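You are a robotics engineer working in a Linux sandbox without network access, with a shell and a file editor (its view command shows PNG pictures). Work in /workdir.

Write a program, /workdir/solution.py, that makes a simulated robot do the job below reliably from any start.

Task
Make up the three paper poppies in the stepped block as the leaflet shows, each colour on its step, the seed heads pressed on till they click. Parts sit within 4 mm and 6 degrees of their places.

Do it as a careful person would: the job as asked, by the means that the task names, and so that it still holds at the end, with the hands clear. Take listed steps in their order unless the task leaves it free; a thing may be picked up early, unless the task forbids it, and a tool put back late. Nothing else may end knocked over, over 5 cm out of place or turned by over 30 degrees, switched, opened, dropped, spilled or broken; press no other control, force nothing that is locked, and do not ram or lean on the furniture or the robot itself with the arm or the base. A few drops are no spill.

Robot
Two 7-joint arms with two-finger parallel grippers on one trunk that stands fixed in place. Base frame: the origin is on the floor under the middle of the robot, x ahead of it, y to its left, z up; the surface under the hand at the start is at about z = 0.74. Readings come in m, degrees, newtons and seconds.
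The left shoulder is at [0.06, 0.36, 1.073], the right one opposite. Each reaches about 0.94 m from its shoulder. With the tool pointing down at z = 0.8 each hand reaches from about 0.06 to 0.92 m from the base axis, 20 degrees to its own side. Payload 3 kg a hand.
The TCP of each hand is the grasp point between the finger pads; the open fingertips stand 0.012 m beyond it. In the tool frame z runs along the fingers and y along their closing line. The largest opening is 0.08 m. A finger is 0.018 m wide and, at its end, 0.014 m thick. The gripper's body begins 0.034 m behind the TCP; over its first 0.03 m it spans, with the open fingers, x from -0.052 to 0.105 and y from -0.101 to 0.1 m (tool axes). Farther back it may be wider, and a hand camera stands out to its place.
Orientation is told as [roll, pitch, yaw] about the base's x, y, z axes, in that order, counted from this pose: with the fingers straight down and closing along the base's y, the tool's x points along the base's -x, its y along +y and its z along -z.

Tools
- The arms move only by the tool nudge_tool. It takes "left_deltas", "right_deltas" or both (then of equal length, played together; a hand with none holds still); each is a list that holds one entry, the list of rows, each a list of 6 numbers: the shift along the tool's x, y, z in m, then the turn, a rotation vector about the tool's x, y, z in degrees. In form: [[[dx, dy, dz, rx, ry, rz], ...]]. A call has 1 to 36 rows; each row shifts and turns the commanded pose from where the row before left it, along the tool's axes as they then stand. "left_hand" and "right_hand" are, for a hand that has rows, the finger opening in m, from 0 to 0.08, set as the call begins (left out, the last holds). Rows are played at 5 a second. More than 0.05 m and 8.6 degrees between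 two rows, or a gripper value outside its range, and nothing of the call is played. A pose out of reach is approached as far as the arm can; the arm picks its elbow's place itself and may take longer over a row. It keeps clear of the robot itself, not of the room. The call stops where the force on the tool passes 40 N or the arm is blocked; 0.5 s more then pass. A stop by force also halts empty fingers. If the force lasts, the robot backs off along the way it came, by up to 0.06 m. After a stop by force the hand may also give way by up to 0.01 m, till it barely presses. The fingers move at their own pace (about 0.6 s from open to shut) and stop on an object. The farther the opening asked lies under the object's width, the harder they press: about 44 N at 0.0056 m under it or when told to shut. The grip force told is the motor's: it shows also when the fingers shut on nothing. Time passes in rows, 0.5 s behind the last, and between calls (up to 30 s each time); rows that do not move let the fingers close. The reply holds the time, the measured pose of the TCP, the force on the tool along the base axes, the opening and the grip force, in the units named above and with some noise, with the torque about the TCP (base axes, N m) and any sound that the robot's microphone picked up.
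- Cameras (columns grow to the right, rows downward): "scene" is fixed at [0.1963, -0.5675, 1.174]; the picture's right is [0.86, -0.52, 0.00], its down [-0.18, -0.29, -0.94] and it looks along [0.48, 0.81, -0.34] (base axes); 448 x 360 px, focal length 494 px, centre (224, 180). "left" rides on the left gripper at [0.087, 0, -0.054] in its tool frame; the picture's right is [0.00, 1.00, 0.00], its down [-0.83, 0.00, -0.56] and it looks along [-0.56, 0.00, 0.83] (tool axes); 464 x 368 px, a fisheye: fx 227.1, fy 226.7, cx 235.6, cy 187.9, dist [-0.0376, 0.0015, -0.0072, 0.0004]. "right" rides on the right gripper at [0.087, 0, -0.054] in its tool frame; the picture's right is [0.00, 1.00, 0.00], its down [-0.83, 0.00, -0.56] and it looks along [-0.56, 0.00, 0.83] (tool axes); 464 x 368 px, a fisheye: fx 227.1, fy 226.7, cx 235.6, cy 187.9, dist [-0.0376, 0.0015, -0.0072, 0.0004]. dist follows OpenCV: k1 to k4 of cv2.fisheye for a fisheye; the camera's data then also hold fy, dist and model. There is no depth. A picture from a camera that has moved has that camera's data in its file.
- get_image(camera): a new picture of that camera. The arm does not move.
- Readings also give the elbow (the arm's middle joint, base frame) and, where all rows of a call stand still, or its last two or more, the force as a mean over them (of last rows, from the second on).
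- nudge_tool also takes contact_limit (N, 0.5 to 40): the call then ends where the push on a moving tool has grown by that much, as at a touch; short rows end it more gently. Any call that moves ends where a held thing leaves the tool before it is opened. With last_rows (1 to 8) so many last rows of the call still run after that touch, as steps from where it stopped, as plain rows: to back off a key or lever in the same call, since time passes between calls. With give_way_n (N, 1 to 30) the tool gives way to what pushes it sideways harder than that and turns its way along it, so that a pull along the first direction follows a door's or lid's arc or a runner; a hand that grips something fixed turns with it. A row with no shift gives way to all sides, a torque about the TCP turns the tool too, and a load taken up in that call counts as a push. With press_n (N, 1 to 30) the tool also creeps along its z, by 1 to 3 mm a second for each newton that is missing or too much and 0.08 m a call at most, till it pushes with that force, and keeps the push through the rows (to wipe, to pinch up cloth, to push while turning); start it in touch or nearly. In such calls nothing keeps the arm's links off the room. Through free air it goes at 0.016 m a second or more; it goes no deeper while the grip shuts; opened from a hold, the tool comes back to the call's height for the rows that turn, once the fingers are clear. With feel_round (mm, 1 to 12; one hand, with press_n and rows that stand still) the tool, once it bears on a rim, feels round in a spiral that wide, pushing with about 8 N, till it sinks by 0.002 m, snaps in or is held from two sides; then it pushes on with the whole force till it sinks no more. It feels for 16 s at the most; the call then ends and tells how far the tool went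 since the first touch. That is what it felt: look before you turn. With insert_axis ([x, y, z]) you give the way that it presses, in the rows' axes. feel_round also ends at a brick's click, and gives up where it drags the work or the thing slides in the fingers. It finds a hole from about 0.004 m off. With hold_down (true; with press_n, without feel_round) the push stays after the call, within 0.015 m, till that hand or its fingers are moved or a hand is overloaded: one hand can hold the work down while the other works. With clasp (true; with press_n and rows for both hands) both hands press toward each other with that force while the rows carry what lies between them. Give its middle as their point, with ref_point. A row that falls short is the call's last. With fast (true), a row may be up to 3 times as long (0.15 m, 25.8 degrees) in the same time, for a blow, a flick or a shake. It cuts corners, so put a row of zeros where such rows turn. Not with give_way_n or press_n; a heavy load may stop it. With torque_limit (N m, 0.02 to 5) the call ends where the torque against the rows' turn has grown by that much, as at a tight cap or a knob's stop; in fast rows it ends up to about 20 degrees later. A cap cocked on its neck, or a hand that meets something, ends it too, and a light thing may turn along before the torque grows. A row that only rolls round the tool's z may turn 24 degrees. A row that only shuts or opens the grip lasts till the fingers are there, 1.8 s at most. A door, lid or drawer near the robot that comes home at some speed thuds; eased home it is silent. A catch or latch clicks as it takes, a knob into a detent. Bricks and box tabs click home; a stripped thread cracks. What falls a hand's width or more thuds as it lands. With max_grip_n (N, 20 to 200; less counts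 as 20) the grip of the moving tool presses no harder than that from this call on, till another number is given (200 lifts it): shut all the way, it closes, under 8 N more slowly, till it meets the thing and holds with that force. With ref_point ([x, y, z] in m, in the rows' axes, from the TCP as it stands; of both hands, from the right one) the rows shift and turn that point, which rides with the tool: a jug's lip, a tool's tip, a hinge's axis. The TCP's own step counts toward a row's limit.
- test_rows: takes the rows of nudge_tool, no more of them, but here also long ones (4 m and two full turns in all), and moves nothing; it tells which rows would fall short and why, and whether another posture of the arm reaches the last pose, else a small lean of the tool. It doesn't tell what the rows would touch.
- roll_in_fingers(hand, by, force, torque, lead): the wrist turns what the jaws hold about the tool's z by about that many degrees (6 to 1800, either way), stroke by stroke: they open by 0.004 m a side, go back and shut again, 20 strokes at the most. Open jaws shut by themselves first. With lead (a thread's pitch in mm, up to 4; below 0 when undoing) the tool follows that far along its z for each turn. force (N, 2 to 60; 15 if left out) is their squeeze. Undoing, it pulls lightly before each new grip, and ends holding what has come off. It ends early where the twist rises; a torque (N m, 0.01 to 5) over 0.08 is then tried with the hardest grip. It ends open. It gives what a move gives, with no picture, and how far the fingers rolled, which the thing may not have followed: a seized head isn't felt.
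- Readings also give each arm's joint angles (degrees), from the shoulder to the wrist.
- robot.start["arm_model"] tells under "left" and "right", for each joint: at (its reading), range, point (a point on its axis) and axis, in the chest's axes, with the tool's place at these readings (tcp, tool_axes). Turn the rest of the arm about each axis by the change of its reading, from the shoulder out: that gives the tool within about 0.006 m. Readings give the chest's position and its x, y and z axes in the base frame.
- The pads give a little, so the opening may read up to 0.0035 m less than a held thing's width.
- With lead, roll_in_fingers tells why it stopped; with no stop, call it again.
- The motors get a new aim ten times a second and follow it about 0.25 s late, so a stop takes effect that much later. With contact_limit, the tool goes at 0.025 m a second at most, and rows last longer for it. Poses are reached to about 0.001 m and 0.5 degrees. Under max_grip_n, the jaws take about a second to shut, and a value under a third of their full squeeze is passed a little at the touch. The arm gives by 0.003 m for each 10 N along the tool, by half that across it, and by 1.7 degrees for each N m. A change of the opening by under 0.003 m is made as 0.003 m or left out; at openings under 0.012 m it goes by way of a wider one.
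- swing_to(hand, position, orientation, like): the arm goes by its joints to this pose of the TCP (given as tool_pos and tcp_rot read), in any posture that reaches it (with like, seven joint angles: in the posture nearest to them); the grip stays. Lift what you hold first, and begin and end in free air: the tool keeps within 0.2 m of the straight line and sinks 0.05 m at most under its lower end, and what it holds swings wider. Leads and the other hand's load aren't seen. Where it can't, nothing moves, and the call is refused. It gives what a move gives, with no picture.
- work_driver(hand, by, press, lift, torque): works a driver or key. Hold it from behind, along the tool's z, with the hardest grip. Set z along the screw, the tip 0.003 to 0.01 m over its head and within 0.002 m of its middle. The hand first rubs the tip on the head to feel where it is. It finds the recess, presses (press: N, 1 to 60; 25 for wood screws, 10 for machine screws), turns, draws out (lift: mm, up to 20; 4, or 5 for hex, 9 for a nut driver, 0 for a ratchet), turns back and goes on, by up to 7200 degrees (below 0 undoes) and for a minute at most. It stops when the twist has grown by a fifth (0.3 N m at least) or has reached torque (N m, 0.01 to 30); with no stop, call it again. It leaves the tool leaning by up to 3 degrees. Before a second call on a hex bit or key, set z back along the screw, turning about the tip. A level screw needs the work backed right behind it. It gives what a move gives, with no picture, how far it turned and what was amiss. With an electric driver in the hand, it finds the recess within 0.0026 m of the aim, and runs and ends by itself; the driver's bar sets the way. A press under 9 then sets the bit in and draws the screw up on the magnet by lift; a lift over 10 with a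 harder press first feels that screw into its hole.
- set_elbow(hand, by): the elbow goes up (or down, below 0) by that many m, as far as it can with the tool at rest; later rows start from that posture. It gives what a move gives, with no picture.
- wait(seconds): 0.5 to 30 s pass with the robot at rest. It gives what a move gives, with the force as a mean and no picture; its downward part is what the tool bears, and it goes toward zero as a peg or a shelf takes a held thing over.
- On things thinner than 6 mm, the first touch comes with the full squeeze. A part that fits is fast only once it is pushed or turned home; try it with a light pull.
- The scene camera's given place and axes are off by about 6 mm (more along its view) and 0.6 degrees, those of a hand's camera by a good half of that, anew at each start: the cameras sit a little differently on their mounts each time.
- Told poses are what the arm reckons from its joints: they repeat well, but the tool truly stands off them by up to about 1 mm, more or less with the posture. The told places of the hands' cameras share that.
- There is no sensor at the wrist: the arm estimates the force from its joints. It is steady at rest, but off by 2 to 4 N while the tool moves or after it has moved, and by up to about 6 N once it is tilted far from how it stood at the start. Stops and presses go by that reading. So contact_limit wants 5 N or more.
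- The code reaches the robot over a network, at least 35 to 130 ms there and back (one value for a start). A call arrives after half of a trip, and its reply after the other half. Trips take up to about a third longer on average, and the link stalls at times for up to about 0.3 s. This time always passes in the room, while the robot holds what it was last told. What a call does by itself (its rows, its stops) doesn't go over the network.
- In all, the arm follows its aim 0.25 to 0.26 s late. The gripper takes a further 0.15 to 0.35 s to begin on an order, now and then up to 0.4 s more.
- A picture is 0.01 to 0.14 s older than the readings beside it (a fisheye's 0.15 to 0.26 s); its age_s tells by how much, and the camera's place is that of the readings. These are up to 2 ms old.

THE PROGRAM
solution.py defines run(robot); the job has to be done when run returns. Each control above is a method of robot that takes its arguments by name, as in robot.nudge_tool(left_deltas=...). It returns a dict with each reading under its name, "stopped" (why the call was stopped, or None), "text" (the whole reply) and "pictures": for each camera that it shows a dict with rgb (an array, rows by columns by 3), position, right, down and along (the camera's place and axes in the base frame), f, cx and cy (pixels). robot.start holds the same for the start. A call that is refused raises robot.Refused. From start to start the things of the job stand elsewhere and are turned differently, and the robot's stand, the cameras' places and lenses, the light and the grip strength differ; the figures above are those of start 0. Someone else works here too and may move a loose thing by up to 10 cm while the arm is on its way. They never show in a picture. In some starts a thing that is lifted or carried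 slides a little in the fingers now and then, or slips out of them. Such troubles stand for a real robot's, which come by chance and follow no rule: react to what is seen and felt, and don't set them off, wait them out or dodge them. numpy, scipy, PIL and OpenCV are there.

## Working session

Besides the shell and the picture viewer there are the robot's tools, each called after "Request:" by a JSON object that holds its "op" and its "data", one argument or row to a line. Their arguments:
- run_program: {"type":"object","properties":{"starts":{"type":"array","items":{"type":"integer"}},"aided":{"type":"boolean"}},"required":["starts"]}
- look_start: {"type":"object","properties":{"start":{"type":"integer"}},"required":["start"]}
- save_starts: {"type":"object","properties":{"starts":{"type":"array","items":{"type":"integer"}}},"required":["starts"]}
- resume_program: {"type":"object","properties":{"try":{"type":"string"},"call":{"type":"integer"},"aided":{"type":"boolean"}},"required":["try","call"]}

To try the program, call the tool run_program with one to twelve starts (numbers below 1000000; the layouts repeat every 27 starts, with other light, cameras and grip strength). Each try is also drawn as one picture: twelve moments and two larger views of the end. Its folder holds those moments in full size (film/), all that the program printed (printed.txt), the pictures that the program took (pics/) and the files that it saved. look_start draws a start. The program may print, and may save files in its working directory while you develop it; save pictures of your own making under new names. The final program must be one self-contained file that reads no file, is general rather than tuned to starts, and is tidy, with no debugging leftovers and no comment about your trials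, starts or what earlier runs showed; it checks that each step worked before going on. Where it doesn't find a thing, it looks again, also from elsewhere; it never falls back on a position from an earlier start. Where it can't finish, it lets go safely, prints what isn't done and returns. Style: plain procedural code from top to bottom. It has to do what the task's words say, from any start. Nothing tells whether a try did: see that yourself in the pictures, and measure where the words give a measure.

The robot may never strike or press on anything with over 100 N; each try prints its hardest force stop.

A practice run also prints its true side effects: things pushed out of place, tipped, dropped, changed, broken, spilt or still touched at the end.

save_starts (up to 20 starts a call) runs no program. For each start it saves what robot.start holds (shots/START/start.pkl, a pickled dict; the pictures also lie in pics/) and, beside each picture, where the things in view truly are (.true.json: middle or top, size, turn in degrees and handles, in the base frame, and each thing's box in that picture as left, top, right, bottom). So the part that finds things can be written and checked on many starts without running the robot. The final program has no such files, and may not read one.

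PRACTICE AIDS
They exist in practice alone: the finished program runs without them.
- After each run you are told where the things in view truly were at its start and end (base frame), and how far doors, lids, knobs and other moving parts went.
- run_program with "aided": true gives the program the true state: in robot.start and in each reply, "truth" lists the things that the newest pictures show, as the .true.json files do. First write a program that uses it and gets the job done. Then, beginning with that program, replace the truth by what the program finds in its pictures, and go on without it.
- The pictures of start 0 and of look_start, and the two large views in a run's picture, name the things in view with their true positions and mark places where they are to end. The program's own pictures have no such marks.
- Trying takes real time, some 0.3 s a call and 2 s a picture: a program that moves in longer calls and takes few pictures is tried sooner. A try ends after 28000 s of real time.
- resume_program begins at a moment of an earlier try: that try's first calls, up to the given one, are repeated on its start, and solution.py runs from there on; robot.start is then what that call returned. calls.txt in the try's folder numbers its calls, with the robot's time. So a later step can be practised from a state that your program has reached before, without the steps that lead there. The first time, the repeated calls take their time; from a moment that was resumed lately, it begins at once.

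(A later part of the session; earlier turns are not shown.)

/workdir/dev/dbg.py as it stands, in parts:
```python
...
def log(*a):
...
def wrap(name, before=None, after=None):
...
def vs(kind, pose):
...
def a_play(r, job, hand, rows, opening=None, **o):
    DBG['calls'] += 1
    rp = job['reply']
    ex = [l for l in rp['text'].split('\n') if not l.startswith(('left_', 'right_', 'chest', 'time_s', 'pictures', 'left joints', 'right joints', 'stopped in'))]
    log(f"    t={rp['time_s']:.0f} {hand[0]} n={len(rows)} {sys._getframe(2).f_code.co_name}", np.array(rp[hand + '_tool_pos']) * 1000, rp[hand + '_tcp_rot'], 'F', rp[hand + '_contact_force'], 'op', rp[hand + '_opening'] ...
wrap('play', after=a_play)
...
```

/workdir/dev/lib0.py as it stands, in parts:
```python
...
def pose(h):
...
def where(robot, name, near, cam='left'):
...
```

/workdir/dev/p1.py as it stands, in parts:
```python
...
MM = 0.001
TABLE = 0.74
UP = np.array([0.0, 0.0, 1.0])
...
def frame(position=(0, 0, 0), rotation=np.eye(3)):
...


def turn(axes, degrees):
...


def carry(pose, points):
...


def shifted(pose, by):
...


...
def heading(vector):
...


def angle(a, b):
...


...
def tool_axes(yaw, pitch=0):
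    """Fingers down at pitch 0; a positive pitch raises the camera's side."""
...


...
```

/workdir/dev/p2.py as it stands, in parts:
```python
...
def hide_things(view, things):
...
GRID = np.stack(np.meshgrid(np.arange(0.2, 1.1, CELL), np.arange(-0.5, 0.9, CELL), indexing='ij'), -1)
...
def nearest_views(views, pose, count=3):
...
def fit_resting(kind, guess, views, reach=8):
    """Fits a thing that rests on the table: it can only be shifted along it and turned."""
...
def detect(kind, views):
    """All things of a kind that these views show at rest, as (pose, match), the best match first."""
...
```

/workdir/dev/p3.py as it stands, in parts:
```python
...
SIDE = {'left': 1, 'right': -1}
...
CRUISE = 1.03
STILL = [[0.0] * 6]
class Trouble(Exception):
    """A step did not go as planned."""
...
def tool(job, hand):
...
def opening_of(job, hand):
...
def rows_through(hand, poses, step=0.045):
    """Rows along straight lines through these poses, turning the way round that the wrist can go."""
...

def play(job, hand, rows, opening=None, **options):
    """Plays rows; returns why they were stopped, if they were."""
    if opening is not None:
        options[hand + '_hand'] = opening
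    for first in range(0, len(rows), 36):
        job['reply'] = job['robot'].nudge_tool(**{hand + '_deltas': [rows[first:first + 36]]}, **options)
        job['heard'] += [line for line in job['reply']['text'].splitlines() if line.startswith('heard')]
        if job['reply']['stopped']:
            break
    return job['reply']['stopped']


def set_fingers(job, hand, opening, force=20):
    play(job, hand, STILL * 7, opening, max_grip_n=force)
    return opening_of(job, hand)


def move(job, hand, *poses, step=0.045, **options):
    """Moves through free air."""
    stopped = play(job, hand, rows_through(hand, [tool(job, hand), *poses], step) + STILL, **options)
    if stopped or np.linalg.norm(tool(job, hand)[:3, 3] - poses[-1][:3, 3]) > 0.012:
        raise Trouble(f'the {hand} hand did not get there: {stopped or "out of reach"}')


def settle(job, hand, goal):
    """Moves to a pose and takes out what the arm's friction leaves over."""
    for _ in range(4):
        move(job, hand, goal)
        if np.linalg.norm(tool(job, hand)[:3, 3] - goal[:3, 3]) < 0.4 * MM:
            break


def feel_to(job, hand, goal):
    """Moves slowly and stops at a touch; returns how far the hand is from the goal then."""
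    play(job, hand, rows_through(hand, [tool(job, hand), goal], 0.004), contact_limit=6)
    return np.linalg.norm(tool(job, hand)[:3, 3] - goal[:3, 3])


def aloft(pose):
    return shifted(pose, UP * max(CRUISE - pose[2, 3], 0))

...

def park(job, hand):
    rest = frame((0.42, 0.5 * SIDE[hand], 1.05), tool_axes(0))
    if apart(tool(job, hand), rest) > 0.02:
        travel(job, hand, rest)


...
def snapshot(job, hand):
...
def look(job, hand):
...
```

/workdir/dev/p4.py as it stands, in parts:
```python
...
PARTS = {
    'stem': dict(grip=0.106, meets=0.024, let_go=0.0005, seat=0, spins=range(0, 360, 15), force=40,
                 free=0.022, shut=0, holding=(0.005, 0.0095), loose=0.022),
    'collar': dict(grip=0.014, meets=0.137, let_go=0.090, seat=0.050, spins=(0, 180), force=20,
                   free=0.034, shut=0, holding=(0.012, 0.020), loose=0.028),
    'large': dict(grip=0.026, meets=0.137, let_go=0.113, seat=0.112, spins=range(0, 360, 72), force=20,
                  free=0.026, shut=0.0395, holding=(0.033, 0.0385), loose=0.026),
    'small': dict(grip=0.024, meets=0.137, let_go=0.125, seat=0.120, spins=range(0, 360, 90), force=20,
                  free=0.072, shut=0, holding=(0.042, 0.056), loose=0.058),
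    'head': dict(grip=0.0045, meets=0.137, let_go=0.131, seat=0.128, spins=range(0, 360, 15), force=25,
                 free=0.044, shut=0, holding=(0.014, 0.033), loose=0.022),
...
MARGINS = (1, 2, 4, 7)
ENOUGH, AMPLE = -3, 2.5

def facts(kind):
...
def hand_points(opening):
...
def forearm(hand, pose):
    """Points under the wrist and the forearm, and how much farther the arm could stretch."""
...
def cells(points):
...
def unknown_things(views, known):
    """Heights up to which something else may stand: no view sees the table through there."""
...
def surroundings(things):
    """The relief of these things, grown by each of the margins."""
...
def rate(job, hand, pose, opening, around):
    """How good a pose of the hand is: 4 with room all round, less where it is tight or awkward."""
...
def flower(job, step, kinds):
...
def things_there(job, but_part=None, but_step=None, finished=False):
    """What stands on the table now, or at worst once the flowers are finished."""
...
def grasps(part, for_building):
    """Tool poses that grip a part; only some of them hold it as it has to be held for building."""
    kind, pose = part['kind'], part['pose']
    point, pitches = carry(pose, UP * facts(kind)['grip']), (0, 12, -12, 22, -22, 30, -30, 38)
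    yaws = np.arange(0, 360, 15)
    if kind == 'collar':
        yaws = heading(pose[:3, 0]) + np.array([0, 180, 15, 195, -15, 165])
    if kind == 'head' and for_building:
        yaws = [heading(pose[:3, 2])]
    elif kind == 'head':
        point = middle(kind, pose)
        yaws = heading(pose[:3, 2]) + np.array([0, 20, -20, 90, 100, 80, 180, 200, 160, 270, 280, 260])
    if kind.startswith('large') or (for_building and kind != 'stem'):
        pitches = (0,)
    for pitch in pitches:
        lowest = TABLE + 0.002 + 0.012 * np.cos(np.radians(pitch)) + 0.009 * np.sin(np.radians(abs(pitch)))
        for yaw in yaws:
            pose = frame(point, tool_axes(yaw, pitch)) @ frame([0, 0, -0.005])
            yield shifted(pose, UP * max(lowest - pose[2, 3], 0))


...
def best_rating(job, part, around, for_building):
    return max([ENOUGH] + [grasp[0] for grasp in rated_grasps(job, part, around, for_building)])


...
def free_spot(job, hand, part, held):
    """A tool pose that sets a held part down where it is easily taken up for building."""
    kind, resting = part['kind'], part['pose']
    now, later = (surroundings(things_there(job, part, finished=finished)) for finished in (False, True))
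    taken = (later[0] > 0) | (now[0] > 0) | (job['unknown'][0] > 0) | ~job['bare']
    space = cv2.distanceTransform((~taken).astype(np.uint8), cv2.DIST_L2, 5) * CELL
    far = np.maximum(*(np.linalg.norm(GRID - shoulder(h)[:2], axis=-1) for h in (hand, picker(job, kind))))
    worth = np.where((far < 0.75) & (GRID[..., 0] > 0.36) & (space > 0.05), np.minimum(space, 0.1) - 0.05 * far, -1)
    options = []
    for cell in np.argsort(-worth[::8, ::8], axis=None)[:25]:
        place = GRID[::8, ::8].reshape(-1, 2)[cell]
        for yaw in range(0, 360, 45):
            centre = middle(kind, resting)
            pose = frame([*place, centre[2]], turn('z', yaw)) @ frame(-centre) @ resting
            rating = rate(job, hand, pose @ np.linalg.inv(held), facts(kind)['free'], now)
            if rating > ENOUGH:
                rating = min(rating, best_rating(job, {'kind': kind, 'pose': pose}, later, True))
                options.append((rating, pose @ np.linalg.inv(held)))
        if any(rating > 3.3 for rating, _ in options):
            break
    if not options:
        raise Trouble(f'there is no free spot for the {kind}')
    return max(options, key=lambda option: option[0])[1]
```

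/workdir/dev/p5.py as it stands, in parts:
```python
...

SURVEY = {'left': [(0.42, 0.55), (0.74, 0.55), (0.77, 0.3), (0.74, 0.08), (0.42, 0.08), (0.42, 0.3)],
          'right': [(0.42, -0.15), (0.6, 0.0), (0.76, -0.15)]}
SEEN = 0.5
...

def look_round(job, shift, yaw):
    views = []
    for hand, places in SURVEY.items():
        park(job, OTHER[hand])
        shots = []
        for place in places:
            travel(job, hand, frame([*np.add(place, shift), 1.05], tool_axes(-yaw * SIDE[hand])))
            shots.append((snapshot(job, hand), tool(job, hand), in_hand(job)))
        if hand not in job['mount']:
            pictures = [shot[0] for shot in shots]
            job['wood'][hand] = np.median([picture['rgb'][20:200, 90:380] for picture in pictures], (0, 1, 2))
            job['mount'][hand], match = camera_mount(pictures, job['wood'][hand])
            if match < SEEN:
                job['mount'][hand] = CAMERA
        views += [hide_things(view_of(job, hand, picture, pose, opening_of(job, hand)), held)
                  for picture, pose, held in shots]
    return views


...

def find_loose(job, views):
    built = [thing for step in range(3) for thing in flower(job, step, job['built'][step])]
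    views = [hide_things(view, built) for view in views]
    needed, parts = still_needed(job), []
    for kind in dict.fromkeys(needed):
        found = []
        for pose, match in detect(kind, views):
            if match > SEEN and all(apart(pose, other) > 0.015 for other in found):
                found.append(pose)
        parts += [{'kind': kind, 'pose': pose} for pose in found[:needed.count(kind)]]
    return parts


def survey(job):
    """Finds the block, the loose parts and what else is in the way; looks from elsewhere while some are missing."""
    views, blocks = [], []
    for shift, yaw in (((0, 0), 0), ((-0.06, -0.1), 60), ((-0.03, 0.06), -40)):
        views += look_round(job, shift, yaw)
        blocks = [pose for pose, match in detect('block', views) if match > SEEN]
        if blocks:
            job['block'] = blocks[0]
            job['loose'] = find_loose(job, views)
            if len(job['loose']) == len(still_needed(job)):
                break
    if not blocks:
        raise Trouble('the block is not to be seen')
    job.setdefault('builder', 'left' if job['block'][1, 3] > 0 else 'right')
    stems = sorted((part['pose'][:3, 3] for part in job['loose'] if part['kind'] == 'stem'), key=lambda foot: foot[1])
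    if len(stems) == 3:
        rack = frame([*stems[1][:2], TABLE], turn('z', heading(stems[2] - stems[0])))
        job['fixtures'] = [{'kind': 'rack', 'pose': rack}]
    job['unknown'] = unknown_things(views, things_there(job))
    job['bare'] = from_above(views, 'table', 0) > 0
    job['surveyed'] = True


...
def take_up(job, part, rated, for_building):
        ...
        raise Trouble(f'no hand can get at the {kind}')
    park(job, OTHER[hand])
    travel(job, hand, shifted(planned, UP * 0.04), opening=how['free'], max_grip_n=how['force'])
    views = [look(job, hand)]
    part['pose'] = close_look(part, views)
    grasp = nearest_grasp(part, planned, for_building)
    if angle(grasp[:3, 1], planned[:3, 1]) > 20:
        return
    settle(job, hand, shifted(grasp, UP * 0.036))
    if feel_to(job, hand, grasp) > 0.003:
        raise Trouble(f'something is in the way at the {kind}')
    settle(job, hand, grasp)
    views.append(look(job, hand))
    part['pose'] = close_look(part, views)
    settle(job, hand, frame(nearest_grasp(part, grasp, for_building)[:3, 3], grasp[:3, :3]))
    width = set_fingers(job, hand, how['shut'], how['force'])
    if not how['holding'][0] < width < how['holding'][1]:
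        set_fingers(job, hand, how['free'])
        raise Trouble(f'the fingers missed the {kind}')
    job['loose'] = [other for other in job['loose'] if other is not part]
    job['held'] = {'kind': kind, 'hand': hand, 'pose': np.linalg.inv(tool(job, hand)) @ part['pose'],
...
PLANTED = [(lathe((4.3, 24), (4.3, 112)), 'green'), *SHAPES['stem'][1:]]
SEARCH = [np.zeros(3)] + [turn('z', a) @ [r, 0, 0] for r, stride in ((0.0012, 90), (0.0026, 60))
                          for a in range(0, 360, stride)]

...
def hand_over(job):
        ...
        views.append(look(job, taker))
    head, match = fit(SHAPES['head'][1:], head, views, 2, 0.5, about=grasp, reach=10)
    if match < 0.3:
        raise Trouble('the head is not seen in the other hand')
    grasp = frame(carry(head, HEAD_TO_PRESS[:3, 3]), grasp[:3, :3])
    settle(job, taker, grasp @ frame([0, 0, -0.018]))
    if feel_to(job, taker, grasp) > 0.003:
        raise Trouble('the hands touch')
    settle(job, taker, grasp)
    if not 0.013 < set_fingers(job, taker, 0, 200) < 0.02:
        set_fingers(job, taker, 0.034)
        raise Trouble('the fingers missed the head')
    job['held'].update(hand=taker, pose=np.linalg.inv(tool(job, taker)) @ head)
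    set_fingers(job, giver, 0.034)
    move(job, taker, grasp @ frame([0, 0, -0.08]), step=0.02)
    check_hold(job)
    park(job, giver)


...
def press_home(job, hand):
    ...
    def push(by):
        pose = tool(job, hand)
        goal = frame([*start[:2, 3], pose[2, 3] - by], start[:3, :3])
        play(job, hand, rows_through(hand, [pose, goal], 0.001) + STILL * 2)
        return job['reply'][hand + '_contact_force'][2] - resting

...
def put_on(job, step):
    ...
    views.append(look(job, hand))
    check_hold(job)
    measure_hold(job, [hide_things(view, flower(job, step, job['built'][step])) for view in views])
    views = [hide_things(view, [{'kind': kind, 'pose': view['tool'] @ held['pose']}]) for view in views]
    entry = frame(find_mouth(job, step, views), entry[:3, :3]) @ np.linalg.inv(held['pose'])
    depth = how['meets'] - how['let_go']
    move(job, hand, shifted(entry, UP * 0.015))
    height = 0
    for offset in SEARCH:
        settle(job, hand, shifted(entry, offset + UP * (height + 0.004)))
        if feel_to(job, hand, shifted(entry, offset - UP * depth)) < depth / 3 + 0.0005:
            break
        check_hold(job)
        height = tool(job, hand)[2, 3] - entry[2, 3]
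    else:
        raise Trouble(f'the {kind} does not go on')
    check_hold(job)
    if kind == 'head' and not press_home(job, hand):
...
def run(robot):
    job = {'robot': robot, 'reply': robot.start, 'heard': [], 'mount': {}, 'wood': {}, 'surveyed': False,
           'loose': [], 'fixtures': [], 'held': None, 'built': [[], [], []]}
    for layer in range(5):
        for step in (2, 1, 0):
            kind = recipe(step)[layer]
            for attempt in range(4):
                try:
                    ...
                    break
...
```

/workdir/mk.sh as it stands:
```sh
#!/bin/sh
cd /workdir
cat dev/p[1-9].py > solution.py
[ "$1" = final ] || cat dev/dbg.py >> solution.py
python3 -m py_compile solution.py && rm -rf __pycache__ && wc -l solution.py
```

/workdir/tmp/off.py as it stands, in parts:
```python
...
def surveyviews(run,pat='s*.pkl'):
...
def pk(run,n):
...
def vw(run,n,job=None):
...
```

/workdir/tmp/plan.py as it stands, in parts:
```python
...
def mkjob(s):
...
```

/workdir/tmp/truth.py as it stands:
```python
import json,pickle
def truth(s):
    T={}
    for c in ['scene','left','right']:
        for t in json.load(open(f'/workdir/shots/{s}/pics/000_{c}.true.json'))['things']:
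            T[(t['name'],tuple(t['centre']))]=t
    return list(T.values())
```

```bash
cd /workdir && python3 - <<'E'
s=open('dev/p3.py').read()
a=s.index('def play(');b=s.index('def park(')
s=s[:a]+'''def play(job, hand, rows, opening=None, **options):
    """Plays rows; returns why they were stopped, if they were."""
    if opening is not None:
        options[hand + '_hand'] = opening
    for first in range(0, len(rows), 36):
        job['reply'] = job['robot'].nudge_tool(**{hand + '_deltas': [rows[first:first + 36]]}, **options)
        job['heard'] += [line for line in job['reply']['text'].splitlines() if line.startswith('heard')]
        if job['reply']['stopped']:
            break
    return job['reply']['stopped']


def set_fingers(job, hand, opening, force=20):
    play(job, hand, STILL * 7, opening, max_grip_n=force)
    return opening_of(job, hand)


def head_for(job, hand, poses, step, **options):
    """Goes through these poses; returns why it was stopped, and how far from the last it ended.

    Rows count from the commanded pose, which is not told: it is reckoned between the goal and the measured pose.
    """
    stopped = play(job, hand, rows_through(hand, [job['aim'][hand], *poses], step) + STILL, **options)
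    goal, reached = poses[-1], tool(job, hand)
    miss = reached[:3, 3] - goal[:3, 3]
    twist = Rotation.from_matrix(reached[:3, :3] @ goal[:3, :3].T).as_rotvec()
    if stopped or np.linalg.norm(miss) > 0.004 or np.linalg.norm(twist) > 0.03:
        job['aim'][hand] = reached
    else:
        job['aim'][hand] = frame(goal[:3, 3] + 0.4 * miss, Rotation.from_rotvec(0.4 * twist).as_matrix() @ goal[:3, :3])
    return stopped, np.linalg.norm(miss)


def move(job, hand, *poses, step=0.045, **options):
    """Moves through free air."""
    stopped, miss = head_for(job, hand, poses, step, **options)
    if stopped or miss > 0.015:
        raise Trouble(f'the {hand} hand did not get there: {stopped or "out of reach"}')
    return miss


def settle(job, hand, goal):
    for _ in range(4):
        if move(job, hand, goal, step=0.01) < 0.8 * MM:
            break


def feel_to(job, hand, goal):
    """Moves slowly till a touch, and returns how far from the goal that is. A stop that does not recur was none."""
    last = np.inf
    for limit in (6, 5, 5, 5):
        stopped, miss = head_for(job, hand, [goal], 0.004, contact_limit=limit)
        if not stopped or miss < 0.002 or last - miss < 0.002 or 'as much as was asked' not in stopped:
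            break
        last = miss
        head_for(job, hand, [tool(job, hand) @ frame([0, 0, -0.001])], 0.004)
    return miss


def aloft(pose):
    return shifted(pose, UP * max(CRUISE - pose[2, 3], 0))


def travel(job, hand, goal, **options):
    """Goes up, over and down, and keeps the elbow up."""
    move(job, hand, aloft(job['aim'][hand]), aloft(goal), **options)
    if abs(job['reply'][hand + '_joint angles'][2]) > 20:
        job['reply'] = job['robot'].set_elbow(hand=hand, by=0.2)
    if goal[2, 3] < CRUISE:
        move(job, hand, goal)


'''+s[b:]
open('dev/p3.py','w').write(s)

s=open('dev/p5.py').read()
s=s.replace("""        blocks = [pose for pose, match in detect('block', views) if match > SEEN]
        if blocks:
            job['block'] = blocks[0]
""","""        block, match = find_block(job, views)
        if match > SEEN:
            job['block'] = block
""").replace("""    views, blocks = [], []
""","""    views = []
""").replace("""    if not blocks:
        raise""","""    if match <= SEEN:
        raise""").replace("((-0.06, -0.1), 60), ((-0.03, 0.06), -40)","((-0.06, -0.06), 50), ((-0.03, 0.06), -40)")
s=s.replace('''def find_loose(job, views):
    built = [thing for step in range(3) for thing in flower(job, step, job['built'][step])]
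    views = [hide_things(view, built) for view in views]
''','''def without_flowers(job, views):
    built = [thing for step in range(3) for thing in flower(job, step, job['built'][step])]
    return [hide_things(view, built) for view in views]


def find_block(job, views):
    """The block's pose and match; it is looked for where it was, too, since flowers hide much of it."""
    guesses = [pose for pose, _ in detect('block', views)] + ([job['block']] if 'block' in job else [])
    found = [fit_resting('block', guess, without_flowers({**job, 'block': guess}, nearest_views(views, guess)))
             for guess in guesses]
    return max(found, key=lambda tried: tried[1], default=(None, 0))


def find_loose(job, views):
    views = without_flowers(job, views)
''')
s=s.replace('''SEARCH = [np.zeros(3)] + [turn('z', a) @ [r, 0, 0] for r, stride in ((0.0012, 90), (0.0026, 60))
                          for a in range(0, 360, stride)]''','''SEARCH = [np.zeros(3)] + [turn('z', a) @ [r, 0, 0] for r, stride in ((1.6, 60), (3, 40)) for a in range(0, 360, stride)]''')
s=s.replace('''    for offset in SEARCH:
''','''    for offset in np.multiply(SEARCH, how['play']):
''')
s=s.replace('''        goal = frame([*start[:2, 3], pose[2, 3] - by], start[:3, :3])
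        play(job, hand, rows_through(hand, [pose, goal], 0.001) + STILL * 2)
''','''        goal = shifted(pose, [*(start[:2, 3] - pose[:2, 3]) / 2, -by])
        play(job, hand, rows_through(hand, [pose, goal], 0.001) + STILL * 2)
        job['aim'][hand] = tool(job, hand)
''')
s=s.replace('''        pose = tool(job, hand)
        play(job, hand, rows_through(hand, [pose, aloft(pose)], 0.015) + STILL)
''','''        head_for(job, hand, [aloft(tool(job, hand))], 0.015)
''')
s=s.replace("""'held': None, 'built': [[], [], []]}
""","""'held': None, 'built': [[], [], []]}
    job['aim'] = {hand: tool(job, hand) for hand in SIDE}
""")
s=s.replace("""    settle(job, hand, shifted(grasp, UP * 0.036))
""","""    move(job, hand, shifted(grasp, UP * 0.034))
""").replace("""    settle(job, hand, grasp)
    views.append(look(job, hand))""","""    views.append(look(job, hand))""").replace("""    settle(job, taker, grasp)
    if not 0.013""","""    if not 0.013""")
s=s.replace("""    job['held'].update(hand=taker, pose=np.linalg.inv(tool(job, taker)) @ head)""","""    job['held'].update(hand=taker, pose=np.linalg.inv(tool(job, taker)) @ head)""")
open('dev/p5.py','w').write(s)

s=open('dev/p4.py').read()
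s=s.replace("force=40,\n","force=40, play=0.0012,\n").replace("spins=(0, 180), force=20,","spins=(0, 180), force=20, play=0.0006,").replace("72), force=20,","72), force=20, play=0.0015,").replace("90), force=20,","90), force=20, play=0.0015,").replace("15), force=25,","15), force=25, play=0.001,")
open('dev/p4.py','w').write(s)
s=open('dev/dbg.py').read()
s=s.replace("sys._getframe(2).f_code.co_name","[f.name for f in __import__('traceback').extract_stack() if f.name not in ('g','head_for','a_play')][-1]")
s=s.replace("r or '', ex or '')","(r or '')[:110], ex or '')")
s+='''
def b_fingers(job, hand, opening, force=20):
    if DBG['truth'] and job['held'] and job['held']['kind'] == 'collar' and opening == PARTS['collar']['loose']:
        snapshot(job, hand); log('  before release', vs('collar', tool(job, hand) @ job['held']['pose']))
wrap('set_fingers', b_fingers)
'''
open('dev/dbg.py','w').write(s)
E
cat > tmp/t8.py <<'E'
import sys; sys.path.insert(0,'/workdir/tmp'); sys.argv=sys.argv[:1]
from plan import *
job=mkjob(4);V,_=surveyviews('013_start4');job['unknown']=unknown_things(V,things_there(job))
for p in job['loose']:
  if p['kind']=='head' and p['pose'][0,3]>0.7 or p['kind']=='small pink':
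    print(p['kind'],p['pose'][:3,3],heading(p['pose'][:3,2]))
    ar=surroundings(things_there(job,p,finished=True));o=[]
    for h in SIDE:
      for g in grasps(p,False):
        r=rate(job,h,g,facts(p['kind'])['free'],ar)
        if r>-99:
            pts=np.vstack([carry(g,hand_points(.044)),forearm(h,g)[0]]);at=tuple(cells(pts).T)
            o.append((round(r,1),h,round(heading(g[:3,1])-90),round(angle(g[:3,2],-UP)),round(forearm(h,g)[1],3),[round(float((pts[:,2]-TABLE<l[at]).mean()),3) for l in job['unknown']]))
    for x in sorted(o,reverse=True)[:5]: print('   ',x)
V=[vw(16,n) for n in range(99,108)];j=pk(16,99)['job']
print([q for p,q in detect('block',V)],find_block(j,V)[1])
E
python3 tmp/t8.py
```

```text
small pink [0.83 0.28 0.74] -0.0
    (np.float64(-2.0), 'left', -75, 0, np.float64(0.021), [0.152, 0.215, 0.283])
    (np.float64(-2.9), 'left', -60, 0, np.float64(0.021), [0.145, 0.207, 0.294])
    (np.float64(-2.9), 'left', -105, 12, np.float64(0.026), [0.123, 0.188, 0.284])
    (np.float64(-3.0), 'left', -75, 12, np.float64(0.034), [0.147, 0.212, 0.273])
    (np.float64(-3.0), 'left', -90, 0, np.float64(0.021), [0.149, 0.212, 0.291])
head [ 0.85 -0.    0.75] 49.00000000000001
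    (np.float64(-2.5), 'left', -211, 38, np.float64(0.011), [0.002, 0.011, 0.037])
    (np.float64(-4.3), 'right', -151, 38, np.float64(0.004), [0.069, 0.158, 0.26])
head [0.78 0.02 0.75] -109.0
    (np.float64(2.7), 'right', -199, 30, np.float64(0.055), [0.0, 0.0, 0.009])
    (np.float64(2.6), 'right', -199, 38, np.float64(0.063), [0.0, 0.0, 0.003])
    (np.float64(2.6), 'left', -19, 22, np.float64(0.066), [0.0, 0.002, 0.025])
    (np.float64(2.5), 'left', -89, 12, np.float64(0.021), [0.0, 0.0, 0.0])
    (np.float64(2.4), 'right', -19, 22, np.float64(0.044), [0.0, 0.002, 0.025])
[] 0.8624338624338624
```

```bash
cd /workdir && python3 - <<'E'
s=open('dev/p5.py').read()
a=s.index('SURVEY = ');b=s.index('SEEN = ')
s=s[:a]+'''SURVEY = {'left': [(0.42, 0.3, 0), (0.42, 0.55, 0), (0.74, 0.55, 0), (0.79, 0.42, 180), (0.78, 0.14, 180),
                   (0.7, 0.2, 0), (0.42, 0.08, 0)],
          'right': [(0.42, -0.15, 0), (0.6, 0.0, 0), (0.78, -0.12, 180), (0.74, -0.15, 0)]}
'''+s[b:]
s=s.replace("def look_round(job, shift, yaw):","def look_round(job, shift, sideways):")
s=s.replace("""        for place in places:
            travel(job, hand, frame([*np.add(place, shift), 1.05], tool_axes(-yaw * SIDE[hand])))
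""","""        for x, y, yaw in places:
            axes = tool_axes(-SIDE[hand] * (yaw + (90 - yaw) * sideways))
            travel(job, hand, frame([x + shift[0], y + shift[1], 1.05], axes))
""")
s=s.replace("""    for shift, yaw in (((0, 0), 0), ((-0.06, -0.06), 50), ((-0.03, 0.06), -40)):
        views += look_round(job, shift, yaw)""","""    for shift, sideways in (((0, 0), 0), ((-0.06, -0.05), 0.5), ((-0.03, 0.05), 1)):
        views += look_round(job, shift, sideways)""")
s=s.replace("np.median([picture['rgb'][20:200, 90:380] for picture in pictures], (0, 1, 2))","np.median(pictures[0]['rgb'][20:200, 90:380], (0, 1))")
open('dev/p5.py','w').write(s)
s=open('dev/p4.py').read()
s=s.replace("ENOUGH, AMPLE = -3, 2.5","ENOUGH, AMPLE = -5, 2.5").replace("max([ENOUGH] + [grasp","max([-np.inf] + [grasp").replace("30, -30, 38)","30, -30, 38, 45)")
s=s.replace("np.minimum(space, 0.1) - 0.05 * far, -1)","np.minimum(space, 0.09) - 0.03 * way, -1)")
s=s.replace("""    worth = np.where(""","""    way = np.linalg.norm(GRID - resting[:2, 3], axis=-1)
    worth = np.where(""")
open('dev/p4.py','w').write(s)
E
./mk.sh
```

```text
1163 solution.py
```

Request:
{"op": "run_program", "data": {
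  "starts": [1,3,4,6,7,8],
  "aided": true
}}

```text
start 1: the program ran to its end; ended at 1052 s after 670 calls; force stops 0; side effects: poppy head2 is still touched; picture: runs/018_start1/film.png
truly, at the start (base frame, m): stepped block middle [0.621, 0.311, 0.767], turned -87.0 degrees; poppy stem middle [0.799, 0.007, 0.814], turned -83.0 degrees; leaf collar middle [0.729, 0.297, 0.751], turned -134.0 degrees; large orange petal cup middle [0.647, -0.074, 0.754], turned -10.0 degrees; small orange petal cup middle [0.765, 0.39, 0.753], turned -70.0 degrees; poppy stem middle [0.806, -0.045, 0.814], turned -83.0 degrees; leaf collar middle [0.746, 0.099, 0.751], turned 95.0 degrees; large yellow petal cup middle [0.436, 0.522, 0.754], turned -127.0 degrees; small yellow petal cup middle [0.448, 0.225, 0.753], turned 1.0 degrees; poppy stem middle [0.812, -0.096, 0.814], turned -83.0 degrees; leaf collar middle [0.473, 0.104, 0.751], turned 80.0 degrees; large pink petal cup middle [0.744, 0.507, 0.754], turned -19.0 degrees; small pink petal cup middle [0.791, 0.2, 0.753], turned -174.0 degrees; seed head middle [0.647, 0.093, 0.749], turned 93.0 degrees; seed head middle [0.55, 0.04, 0.749], turned -90.0 degrees; seed head middle [0.393, 0.159, 0.749], turned -152.0 degrees
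truly, at the end (base frame, m): stepped block middle [0.621, 0.311, 0.767], turned -87.0 degrees; poppy stem middle [0.44, -0.004, 0.758], turned -75.0 degrees; leaf collar middle [0.621, 0.311, 0.819], turned 41.0 degrees; large orange petal cup middle [0.615, 0.404, 0.896], turned 53.0 degrees; small orange petal cup middle [0.616, 0.404, 0.903], turned 88.0 degrees; poppy stem middle [0.621, 0.311, 0.826], turned -110.0 degrees; leaf collar middle [0.616, 0.404, 0.831], turned 128.0 degrees; large yellow petal cup middle [0.621, 0.311, 0.884], turned -162.0 degrees; small yellow petal cup middle [0.621, 0.311, 0.891], turned -1.0 degrees; poppy stem middle [0.615, 0.404, 0.838], turned -67.0 degrees; leaf collar middle [0.436, 0.002, 0.756], turned -140.0 degrees; large pink petal cup middle [0.475, -0.049, 0.772], turned -157.0 degrees; small pink petal cup middle [0.307, 0.69, 0.753], turned 127.0 degrees; seed head middle [0.393, 0.523, 0.749], turned 34.0 degrees; seed head middle [0.449, -0.003, 1.023], turned -63.0 degrees; lantern frame middle [0.595, -0.28, 0.746], turned -87.0 degrees
the head does not sit on the pink flower; trying again
the head is not seen in the other hand; trying again
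the hands touch; trying again
the head does not sit in the hand as it should; trying again
Not done: the head of the pink flower and what comes after it.
cpu 41 pics 196 calls 417

start 3: the program ran to its end; ended at 903 s after 567 calls; force stops 0; side effects: none; picture: runs/018_start3/film.png
truly, at the start (base frame, m): stepped block middle [0.673, 0.23, 0.767], turned -83.0 degrees; poppy stem middle [0.835, 0.061, 0.814], turned -85.0 degrees; leaf collar middle [0.529, 0.2, 0.751], turned 72.0 degrees; large orange petal cup middle [0.559, -0.118, 0.754], turned -38.0 degrees; small orange petal cup middle [0.815, 0.207, 0.753], turned 93.0 degrees; poppy stem middle [0.84, 0.009, 0.814], turned -85.0 degrees; leaf collar middle [0.696, 0.439, 0.751], turned -177.0 degrees; large yellow petal cup middle [0.39, 0.405, 0.754], turned 47.0 degrees; small yellow petal cup middle [0.686, -0.108, 0.753], turned -57.0 degrees; poppy stem middle [0.845, -0.043, 0.814], turned -85.0 degrees; leaf collar middle [0.355, 0.188, 0.751], turned 10.0 degrees; large pink petal cup middle [0.581, 0.499, 0.754], turned 108.0 degrees; small pink petal cup middle [0.553, 0.349, 0.753], turned 17.0 degrees; seed head middle [0.685, 0.03, 0.749], turned -45.0 degrees; seed head middle [0.76, -0.037, 0.749], turned 55.0 degrees; seed head middle [0.578, 0.083, 0.749], turned -143.0 degrees
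truly, at the end (base frame, m): stepped block middle [0.673, 0.23, 0.767], turned -83.0 degrees; poppy stem middle [0.685, 0.137, 0.814], turned -109.0 degrees; leaf collar middle [0.661, 0.324, 0.831], turned 133.0 degrees; large orange petal cup middle [0.662, 0.324, 0.896], turned -15.0 degrees; small orange petal cup middle [0.662, 0.324, 0.903], turned 0.0 degrees; poppy stem middle [0.673, 0.23, 0.826], turned -80.0 degrees; leaf collar middle [0.685, 0.137, 0.807], turned 116.0 degrees; large yellow petal cup middle [0.673, 0.231, 0.884], turned 62.0 degrees; small yellow petal cup middle [0.673, 0.23, 0.891], turned -90.0 degrees; poppy stem middle [0.661, 0.324, 0.838], turned -90.0 degrees; leaf collar middle [0.673, 0.23, 0.819], turned 44.0 degrees; large pink petal cup middle [0.684, 0.137, 0.872], turned 60.0 degrees; small pink petal cup middle [0.684, 0.137, 0.879], turned 0.0 degrees; seed head middle [0.673, 0.23, 0.902], turned -63.0 degrees; seed head middle [0.662, 0.324, 0.914], turned -54.0 degrees; seed head middle [0.685, 0.137, 0.89], turned -58.0 degrees
the collar is not where it was; trying again
The three poppies are made up.
cpu 30 pics 122 calls 396

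start 4: the program ran to its end; ended at 898 s after 575 calls; force stops 0; side effects: none; picture: runs/018_start4/film.png
truly, at the start (base frame, m): stepped block middle [0.692, 0.354, 0.767], turned 74.0 degrees; poppy stem middle [0.829, 0.204, 0.814], turned -91.0 degrees; leaf collar middle [0.525, 0.429, 0.751], turned -37.0 degrees; large orange petal cup middle [0.682, 0.131, 0.754], turned -102.0 degrees; small orange petal cup middle [0.834, 0.44, 0.753], turned -56.0 degrees; poppy stem middle [0.828, 0.152, 0.814], turned -91.0 degrees; leaf collar middle [0.428, 0.121, 0.751], turned 40.0 degrees; large yellow petal cup middle [0.654, 0.569, 0.754], turned -9.0 degrees; small yellow petal cup middle [0.502, 0.29, 0.753], turned 30.0 degrees; poppy stem middle [0.827, 0.1, 0.814], turned -91.0 degrees; leaf collar middle [0.577, 0.014, 0.751], turned 50.0 degrees; large pink petal cup middle [0.796, 0.572, 0.754], turned 129.0 degrees; small pink petal cup middle [0.835, 0.282, 0.753], turned -145.0 degrees; seed head middle [0.586, 0.11, 0.749], turned -177.0 degrees; seed head middle [0.863, 0.009, 0.749], turned 49.0 degrees; seed head middle [0.77, 0.004, 0.749], turned -109.0 degrees
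truly, at the end (base frame, m): stepped block middle [0.692, 0.354, 0.767], turned 74.0 degrees; poppy stem middle [0.667, 0.264, 0.838], turned -153.0 degrees; leaf collar middle [0.718, 0.444, 0.807], turned -87.0 degrees; large orange petal cup middle [0.667, 0.264, 0.896], turned -145.0 degrees; small orange petal cup middle [0.667, 0.264, 0.903], turned -107.0 degrees; poppy stem middle [0.692, 0.354, 0.826], turned -168.0 degrees; leaf collar middle [0.667, 0.264, 0.831], turned 101.0 degrees; large yellow petal cup middle [0.692, 0.354, 0.884], turned -74.0 degrees; small yellow petal cup middle [0.692, 0.354, 0.891], turned -11.0 degrees; poppy stem middle [0.718, 0.444, 0.814], turned -32.0 degrees; leaf collar middle [0.692, 0.354, 0.819], turned -159.0 degrees; large pink petal cup middle [0.718, 0.445, 0.872], turned -1.0 degrees; small pink petal cup middle [0.718, 0.445, 0.879], turned 72.0 degrees; seed head middle [0.667, 0.264, 0.914], turned -46.0 degrees; seed head middle [0.692, 0.354, 0.902], turned -36.0 degrees; seed head middle [0.718, 0.444, 0.89], turned -36.0 degrees
the small orange is not where it was; trying again
The three poppies are made up.
cpu 34 pics 123 calls 408

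start 6: the program ran to its end; ended at 1040 s after 648 calls; force stops 0; side effects: none; picture: runs/018_start6/film.png
truly, at the start (base frame, m): stepped block middle [0.681, 0.224, 0.767], turned -91.0 degrees; poppy stem middle [0.803, 0.057, 0.814], turned -103.0 degrees; leaf collar middle [0.523, 0.334, 0.751], turned 26.0 degrees; large orange petal cup middle [0.497, -0.082, 0.754], turned -92.0 degrees; small orange petal cup middle [0.803, 0.43, 0.753], turned 122.0 degrees; poppy stem middle [0.792, 0.006, 0.814], turned -103.0 degrees; leaf collar middle [0.503, 0.241, 0.751], turned 80.0 degrees; large yellow petal cup middle [0.44, 0.486, 0.754], turned -157.0 degrees; small yellow petal cup middle [0.782, 0.151, 0.753], turned -79.0 degrees; poppy stem middle [0.781, -0.045, 0.814], turned -103.0 degrees; leaf collar middle [0.463, 0.076, 0.751], turned -99.0 degrees; large pink petal cup middle [0.687, 0.478, 0.754], turned -28.0 degrees; small pink petal cup middle [0.656, 0.034, 0.753], turned 11.0 degrees; seed head middle [0.554, 0.125, 0.749], turned 138.0 degrees; seed head middle [0.442, 0.159, 0.749], turned 89.0 degrees; seed head middle [0.877, -0.052, 0.749], turned 9.0 degrees
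truly, at the end (base frame, m): stepped block middle [0.681, 0.224, 0.767], turned -91.0 degrees; poppy stem middle [0.682, 0.318, 0.838], turned -134.0 degrees; leaf collar middle [0.682, 0.318, 0.831], turned -55.0 degrees; large orange petal cup middle [0.682, 0.318, 0.896], turned -23.0 degrees; small orange petal cup middle [0.682, 0.318, 0.903], turned 84.0 degrees; poppy stem middle [0.681, 0.224, 0.826], turned -41.0 degrees; leaf collar middle [0.679, 0.13, 0.807], turned 115.0 degrees; large yellow petal cup middle [0.681, 0.224, 0.884], turned -166.0 degrees; small yellow petal cup middle [0.682, 0.224, 0.891], turned -96.0 degrees; poppy stem middle [0.68, 0.13, 0.814], turned -60.0 degrees; leaf collar middle [0.681, 0.223, 0.819], turned -152.0 degrees; large pink petal cup middle [0.679, 0.13, 0.872], turned -96.0 degrees; small pink petal cup middle [0.679, 0.13, 0.879], turned -9.0 degrees; seed head middle [0.681, 0.224, 0.902], turned -56.0 degrees; seed head middle [0.68, 0.13, 0.89], turned -59.0 degrees; seed head middle [0.957, -0.079, 0.749], turned -123.0 degrees
the head is not where it was; trying again
no head is within reach; trying again
no head is within reach; trying again
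no head is within reach; trying again
no head is within reach; trying again
Not done: the head of the orange flower and what comes after it.
cpu 53 pics 166 calls 418

start 7: the program ran to its end; ended at 805 s after 527 calls; force stops 0; side effects: none; picture: runs/018_start7/film.png
truly, at the start (base frame, m): stepped block middle [0.571, 0.293, 0.767], turned 92.0 degrees; poppy stem middle [0.808, 0.116, 0.814], turned -88.0 degrees; leaf collar middle [0.439, 0.358, 0.751], turned 124.0 degrees; large orange petal cup middle [0.455, 0.15, 0.754], turned -90.0 degrees; small orange petal cup middle [0.803, 0.455, 0.753], turned 32.0 degrees; poppy stem middle [0.81, 0.064, 0.814], turned -88.0 degrees; leaf collar middle [0.496, 0.021, 0.751], turned -103.0 degrees; large yellow petal cup middle [0.498, 0.501, 0.754], turned 76.0 degrees; small yellow petal cup middle [0.733, -0.054, 0.753], turned 5.0 degrees; poppy stem middle [0.813, 0.012, 0.814], turned -88.0 degrees; leaf collar middle [0.589, -0.054, 0.751], turned 21.0 degrees; large pink petal cup middle [0.692, 0.45, 0.754], turned 19.0 degrees; small pink petal cup middle [0.79, 0.241, 0.753], turned -150.0 degrees; seed head middle [0.574, 0.014, 0.749], turned -19.0 degrees; seed head middle [0.413, 0.282, 0.749], turned -62.0 degrees; seed head middle [0.566, 0.099, 0.749], turned -152.0 degrees
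truly, at the end (base frame, m): stepped block middle [0.571, 0.293, 0.767], turned 92.0 degrees; poppy stem middle [0.575, 0.2, 0.838], turned -129.0 degrees; leaf collar middle [0.566, 0.388, 0.807], turned 112.0 degrees; large orange petal cup middle [0.575, 0.2, 0.896], turned -54.0 degrees; small orange petal cup middle [0.575, 0.2, 0.903], turned -12.0 degrees; poppy stem middle [0.571, 0.293, 0.826], turned -160.0 degrees; leaf collar middle [0.57, 0.294, 0.819], turned -142.0 degrees; large yellow petal cup middle [0.571, 0.294, 0.884], turned 16.0 degrees; small yellow petal cup middle [0.571, 0.294, 0.891], turned -16.0 degrees; poppy stem middle [0.567, 0.387, 0.814], turned -25.0 degrees; leaf collar middle [0.575, 0.2, 0.831], turned 120.0 degrees; large pink petal cup middle [0.567, 0.387, 0.872], turned 16.0 degrees; small pink petal cup middle [0.567, 0.387, 0.879], turned 88.0 degrees; seed head middle [0.575, 0.2, 0.914], turned -58.0 degrees; seed head middle [0.567, 0.387, 0.89], turned -34.0 degrees; seed head middle [0.571, 0.293, 0.902], turned -68.0 degrees
The three poppies are made up.
cpu 32 pics 118 calls 370

start 8: the program ran to its end; ended at 1277 s after 782 calls; force stops 0; side effects: poppy head1 is still touched; picture: runs/018_start8/film.png
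truly, at the start (base frame, m): stepped block middle [0.726, 0.308, 0.767], turned -88.0 degrees; poppy stem middle [0.82, 0.062, 0.814], turned -79.0 degrees; leaf collar middle [0.539, 0.381, 0.751], turned -18.0 degrees; large orange petal cup middle [0.51, 0.208, 0.754], turned 105.0 degrees; small orange petal cup middle [0.601, 0.642, 0.753], turned 5.0 degrees; poppy stem middle [0.83, 0.011, 0.814], turned -79.0 degrees; leaf collar middle [0.831, 0.174, 0.751], turned -148.0 degrees; large yellow petal cup middle [0.506, 0.485, 0.754], turned -59.0 degrees; small yellow petal cup middle [0.731, -0.07, 0.753], turned 80.0 degrees; poppy stem middle [0.84, -0.04, 0.814], turned -79.0 degrees; leaf collar middle [0.571, 0.07, 0.751], turned 131.0 degrees; large pink petal cup middle [0.686, 0.534, 0.754], turned -84.0 degrees; small pink petal cup middle [0.814, 0.499, 0.753], turned -81.0 degrees; seed head middle [0.606, 0.314, 0.749], turned -60.0 degrees; seed head middle [0.61, -0.012, 0.749], turned -59.0 degrees; seed head middle [0.618, 0.229, 0.749], turned 27.0 degrees
truly, at the end (base frame, m): stepped block middle [0.726, 0.308, 0.767], turned -88.0 degrees; poppy stem middle [0.729, 0.214, 0.814], turned -93.0 degrees; leaf collar middle [0.724, 0.402, 0.831], turned -53.0 degrees; large orange petal cup middle [0.723, 0.401, 0.896], turned 122.0 degrees; small orange petal cup middle [0.723, 0.402, 0.903], turned -5.0 degrees; poppy stem middle [0.654, 0.302, 0.76], turned -149.0 degrees; leaf collar middle [0.65, 0.313, 0.763], turned -166.0 degrees; large yellow petal cup middle [0.634, 0.354, 0.775], turned -148.0 degrees; small yellow petal cup middle [0.631, 0.361, 0.775], turned -178.0 degrees; poppy stem middle [0.723, 0.402, 0.838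], turned -76.0 degrees; leaf collar middle [0.729, 0.214, 0.807], turned 122.0 degrees; large pink petal cup middle [0.729, 0.215, 0.872], turned -20.0 degrees; small pink petal cup middle [0.73, 0.215, 0.879], turned 178.0 degrees; seed head middle [0.73, 0.214, 0.89], turned -68.0 degrees; seed head middle [0.746, 0.32, 1.01], turned -66.0 degrees; seed head middle [0.628, 0.37, 0.778], turned -56.0 degrees
the head does not sit on the yellow flower; trying again
the yellow flower is not where it was; trying again
the yellow flower is not where it was; trying again
the yellow flower is not where it was; trying again
Not done: the head of the yellow flower and what comes after it.
cpu 46 pics 215 calls 498
```

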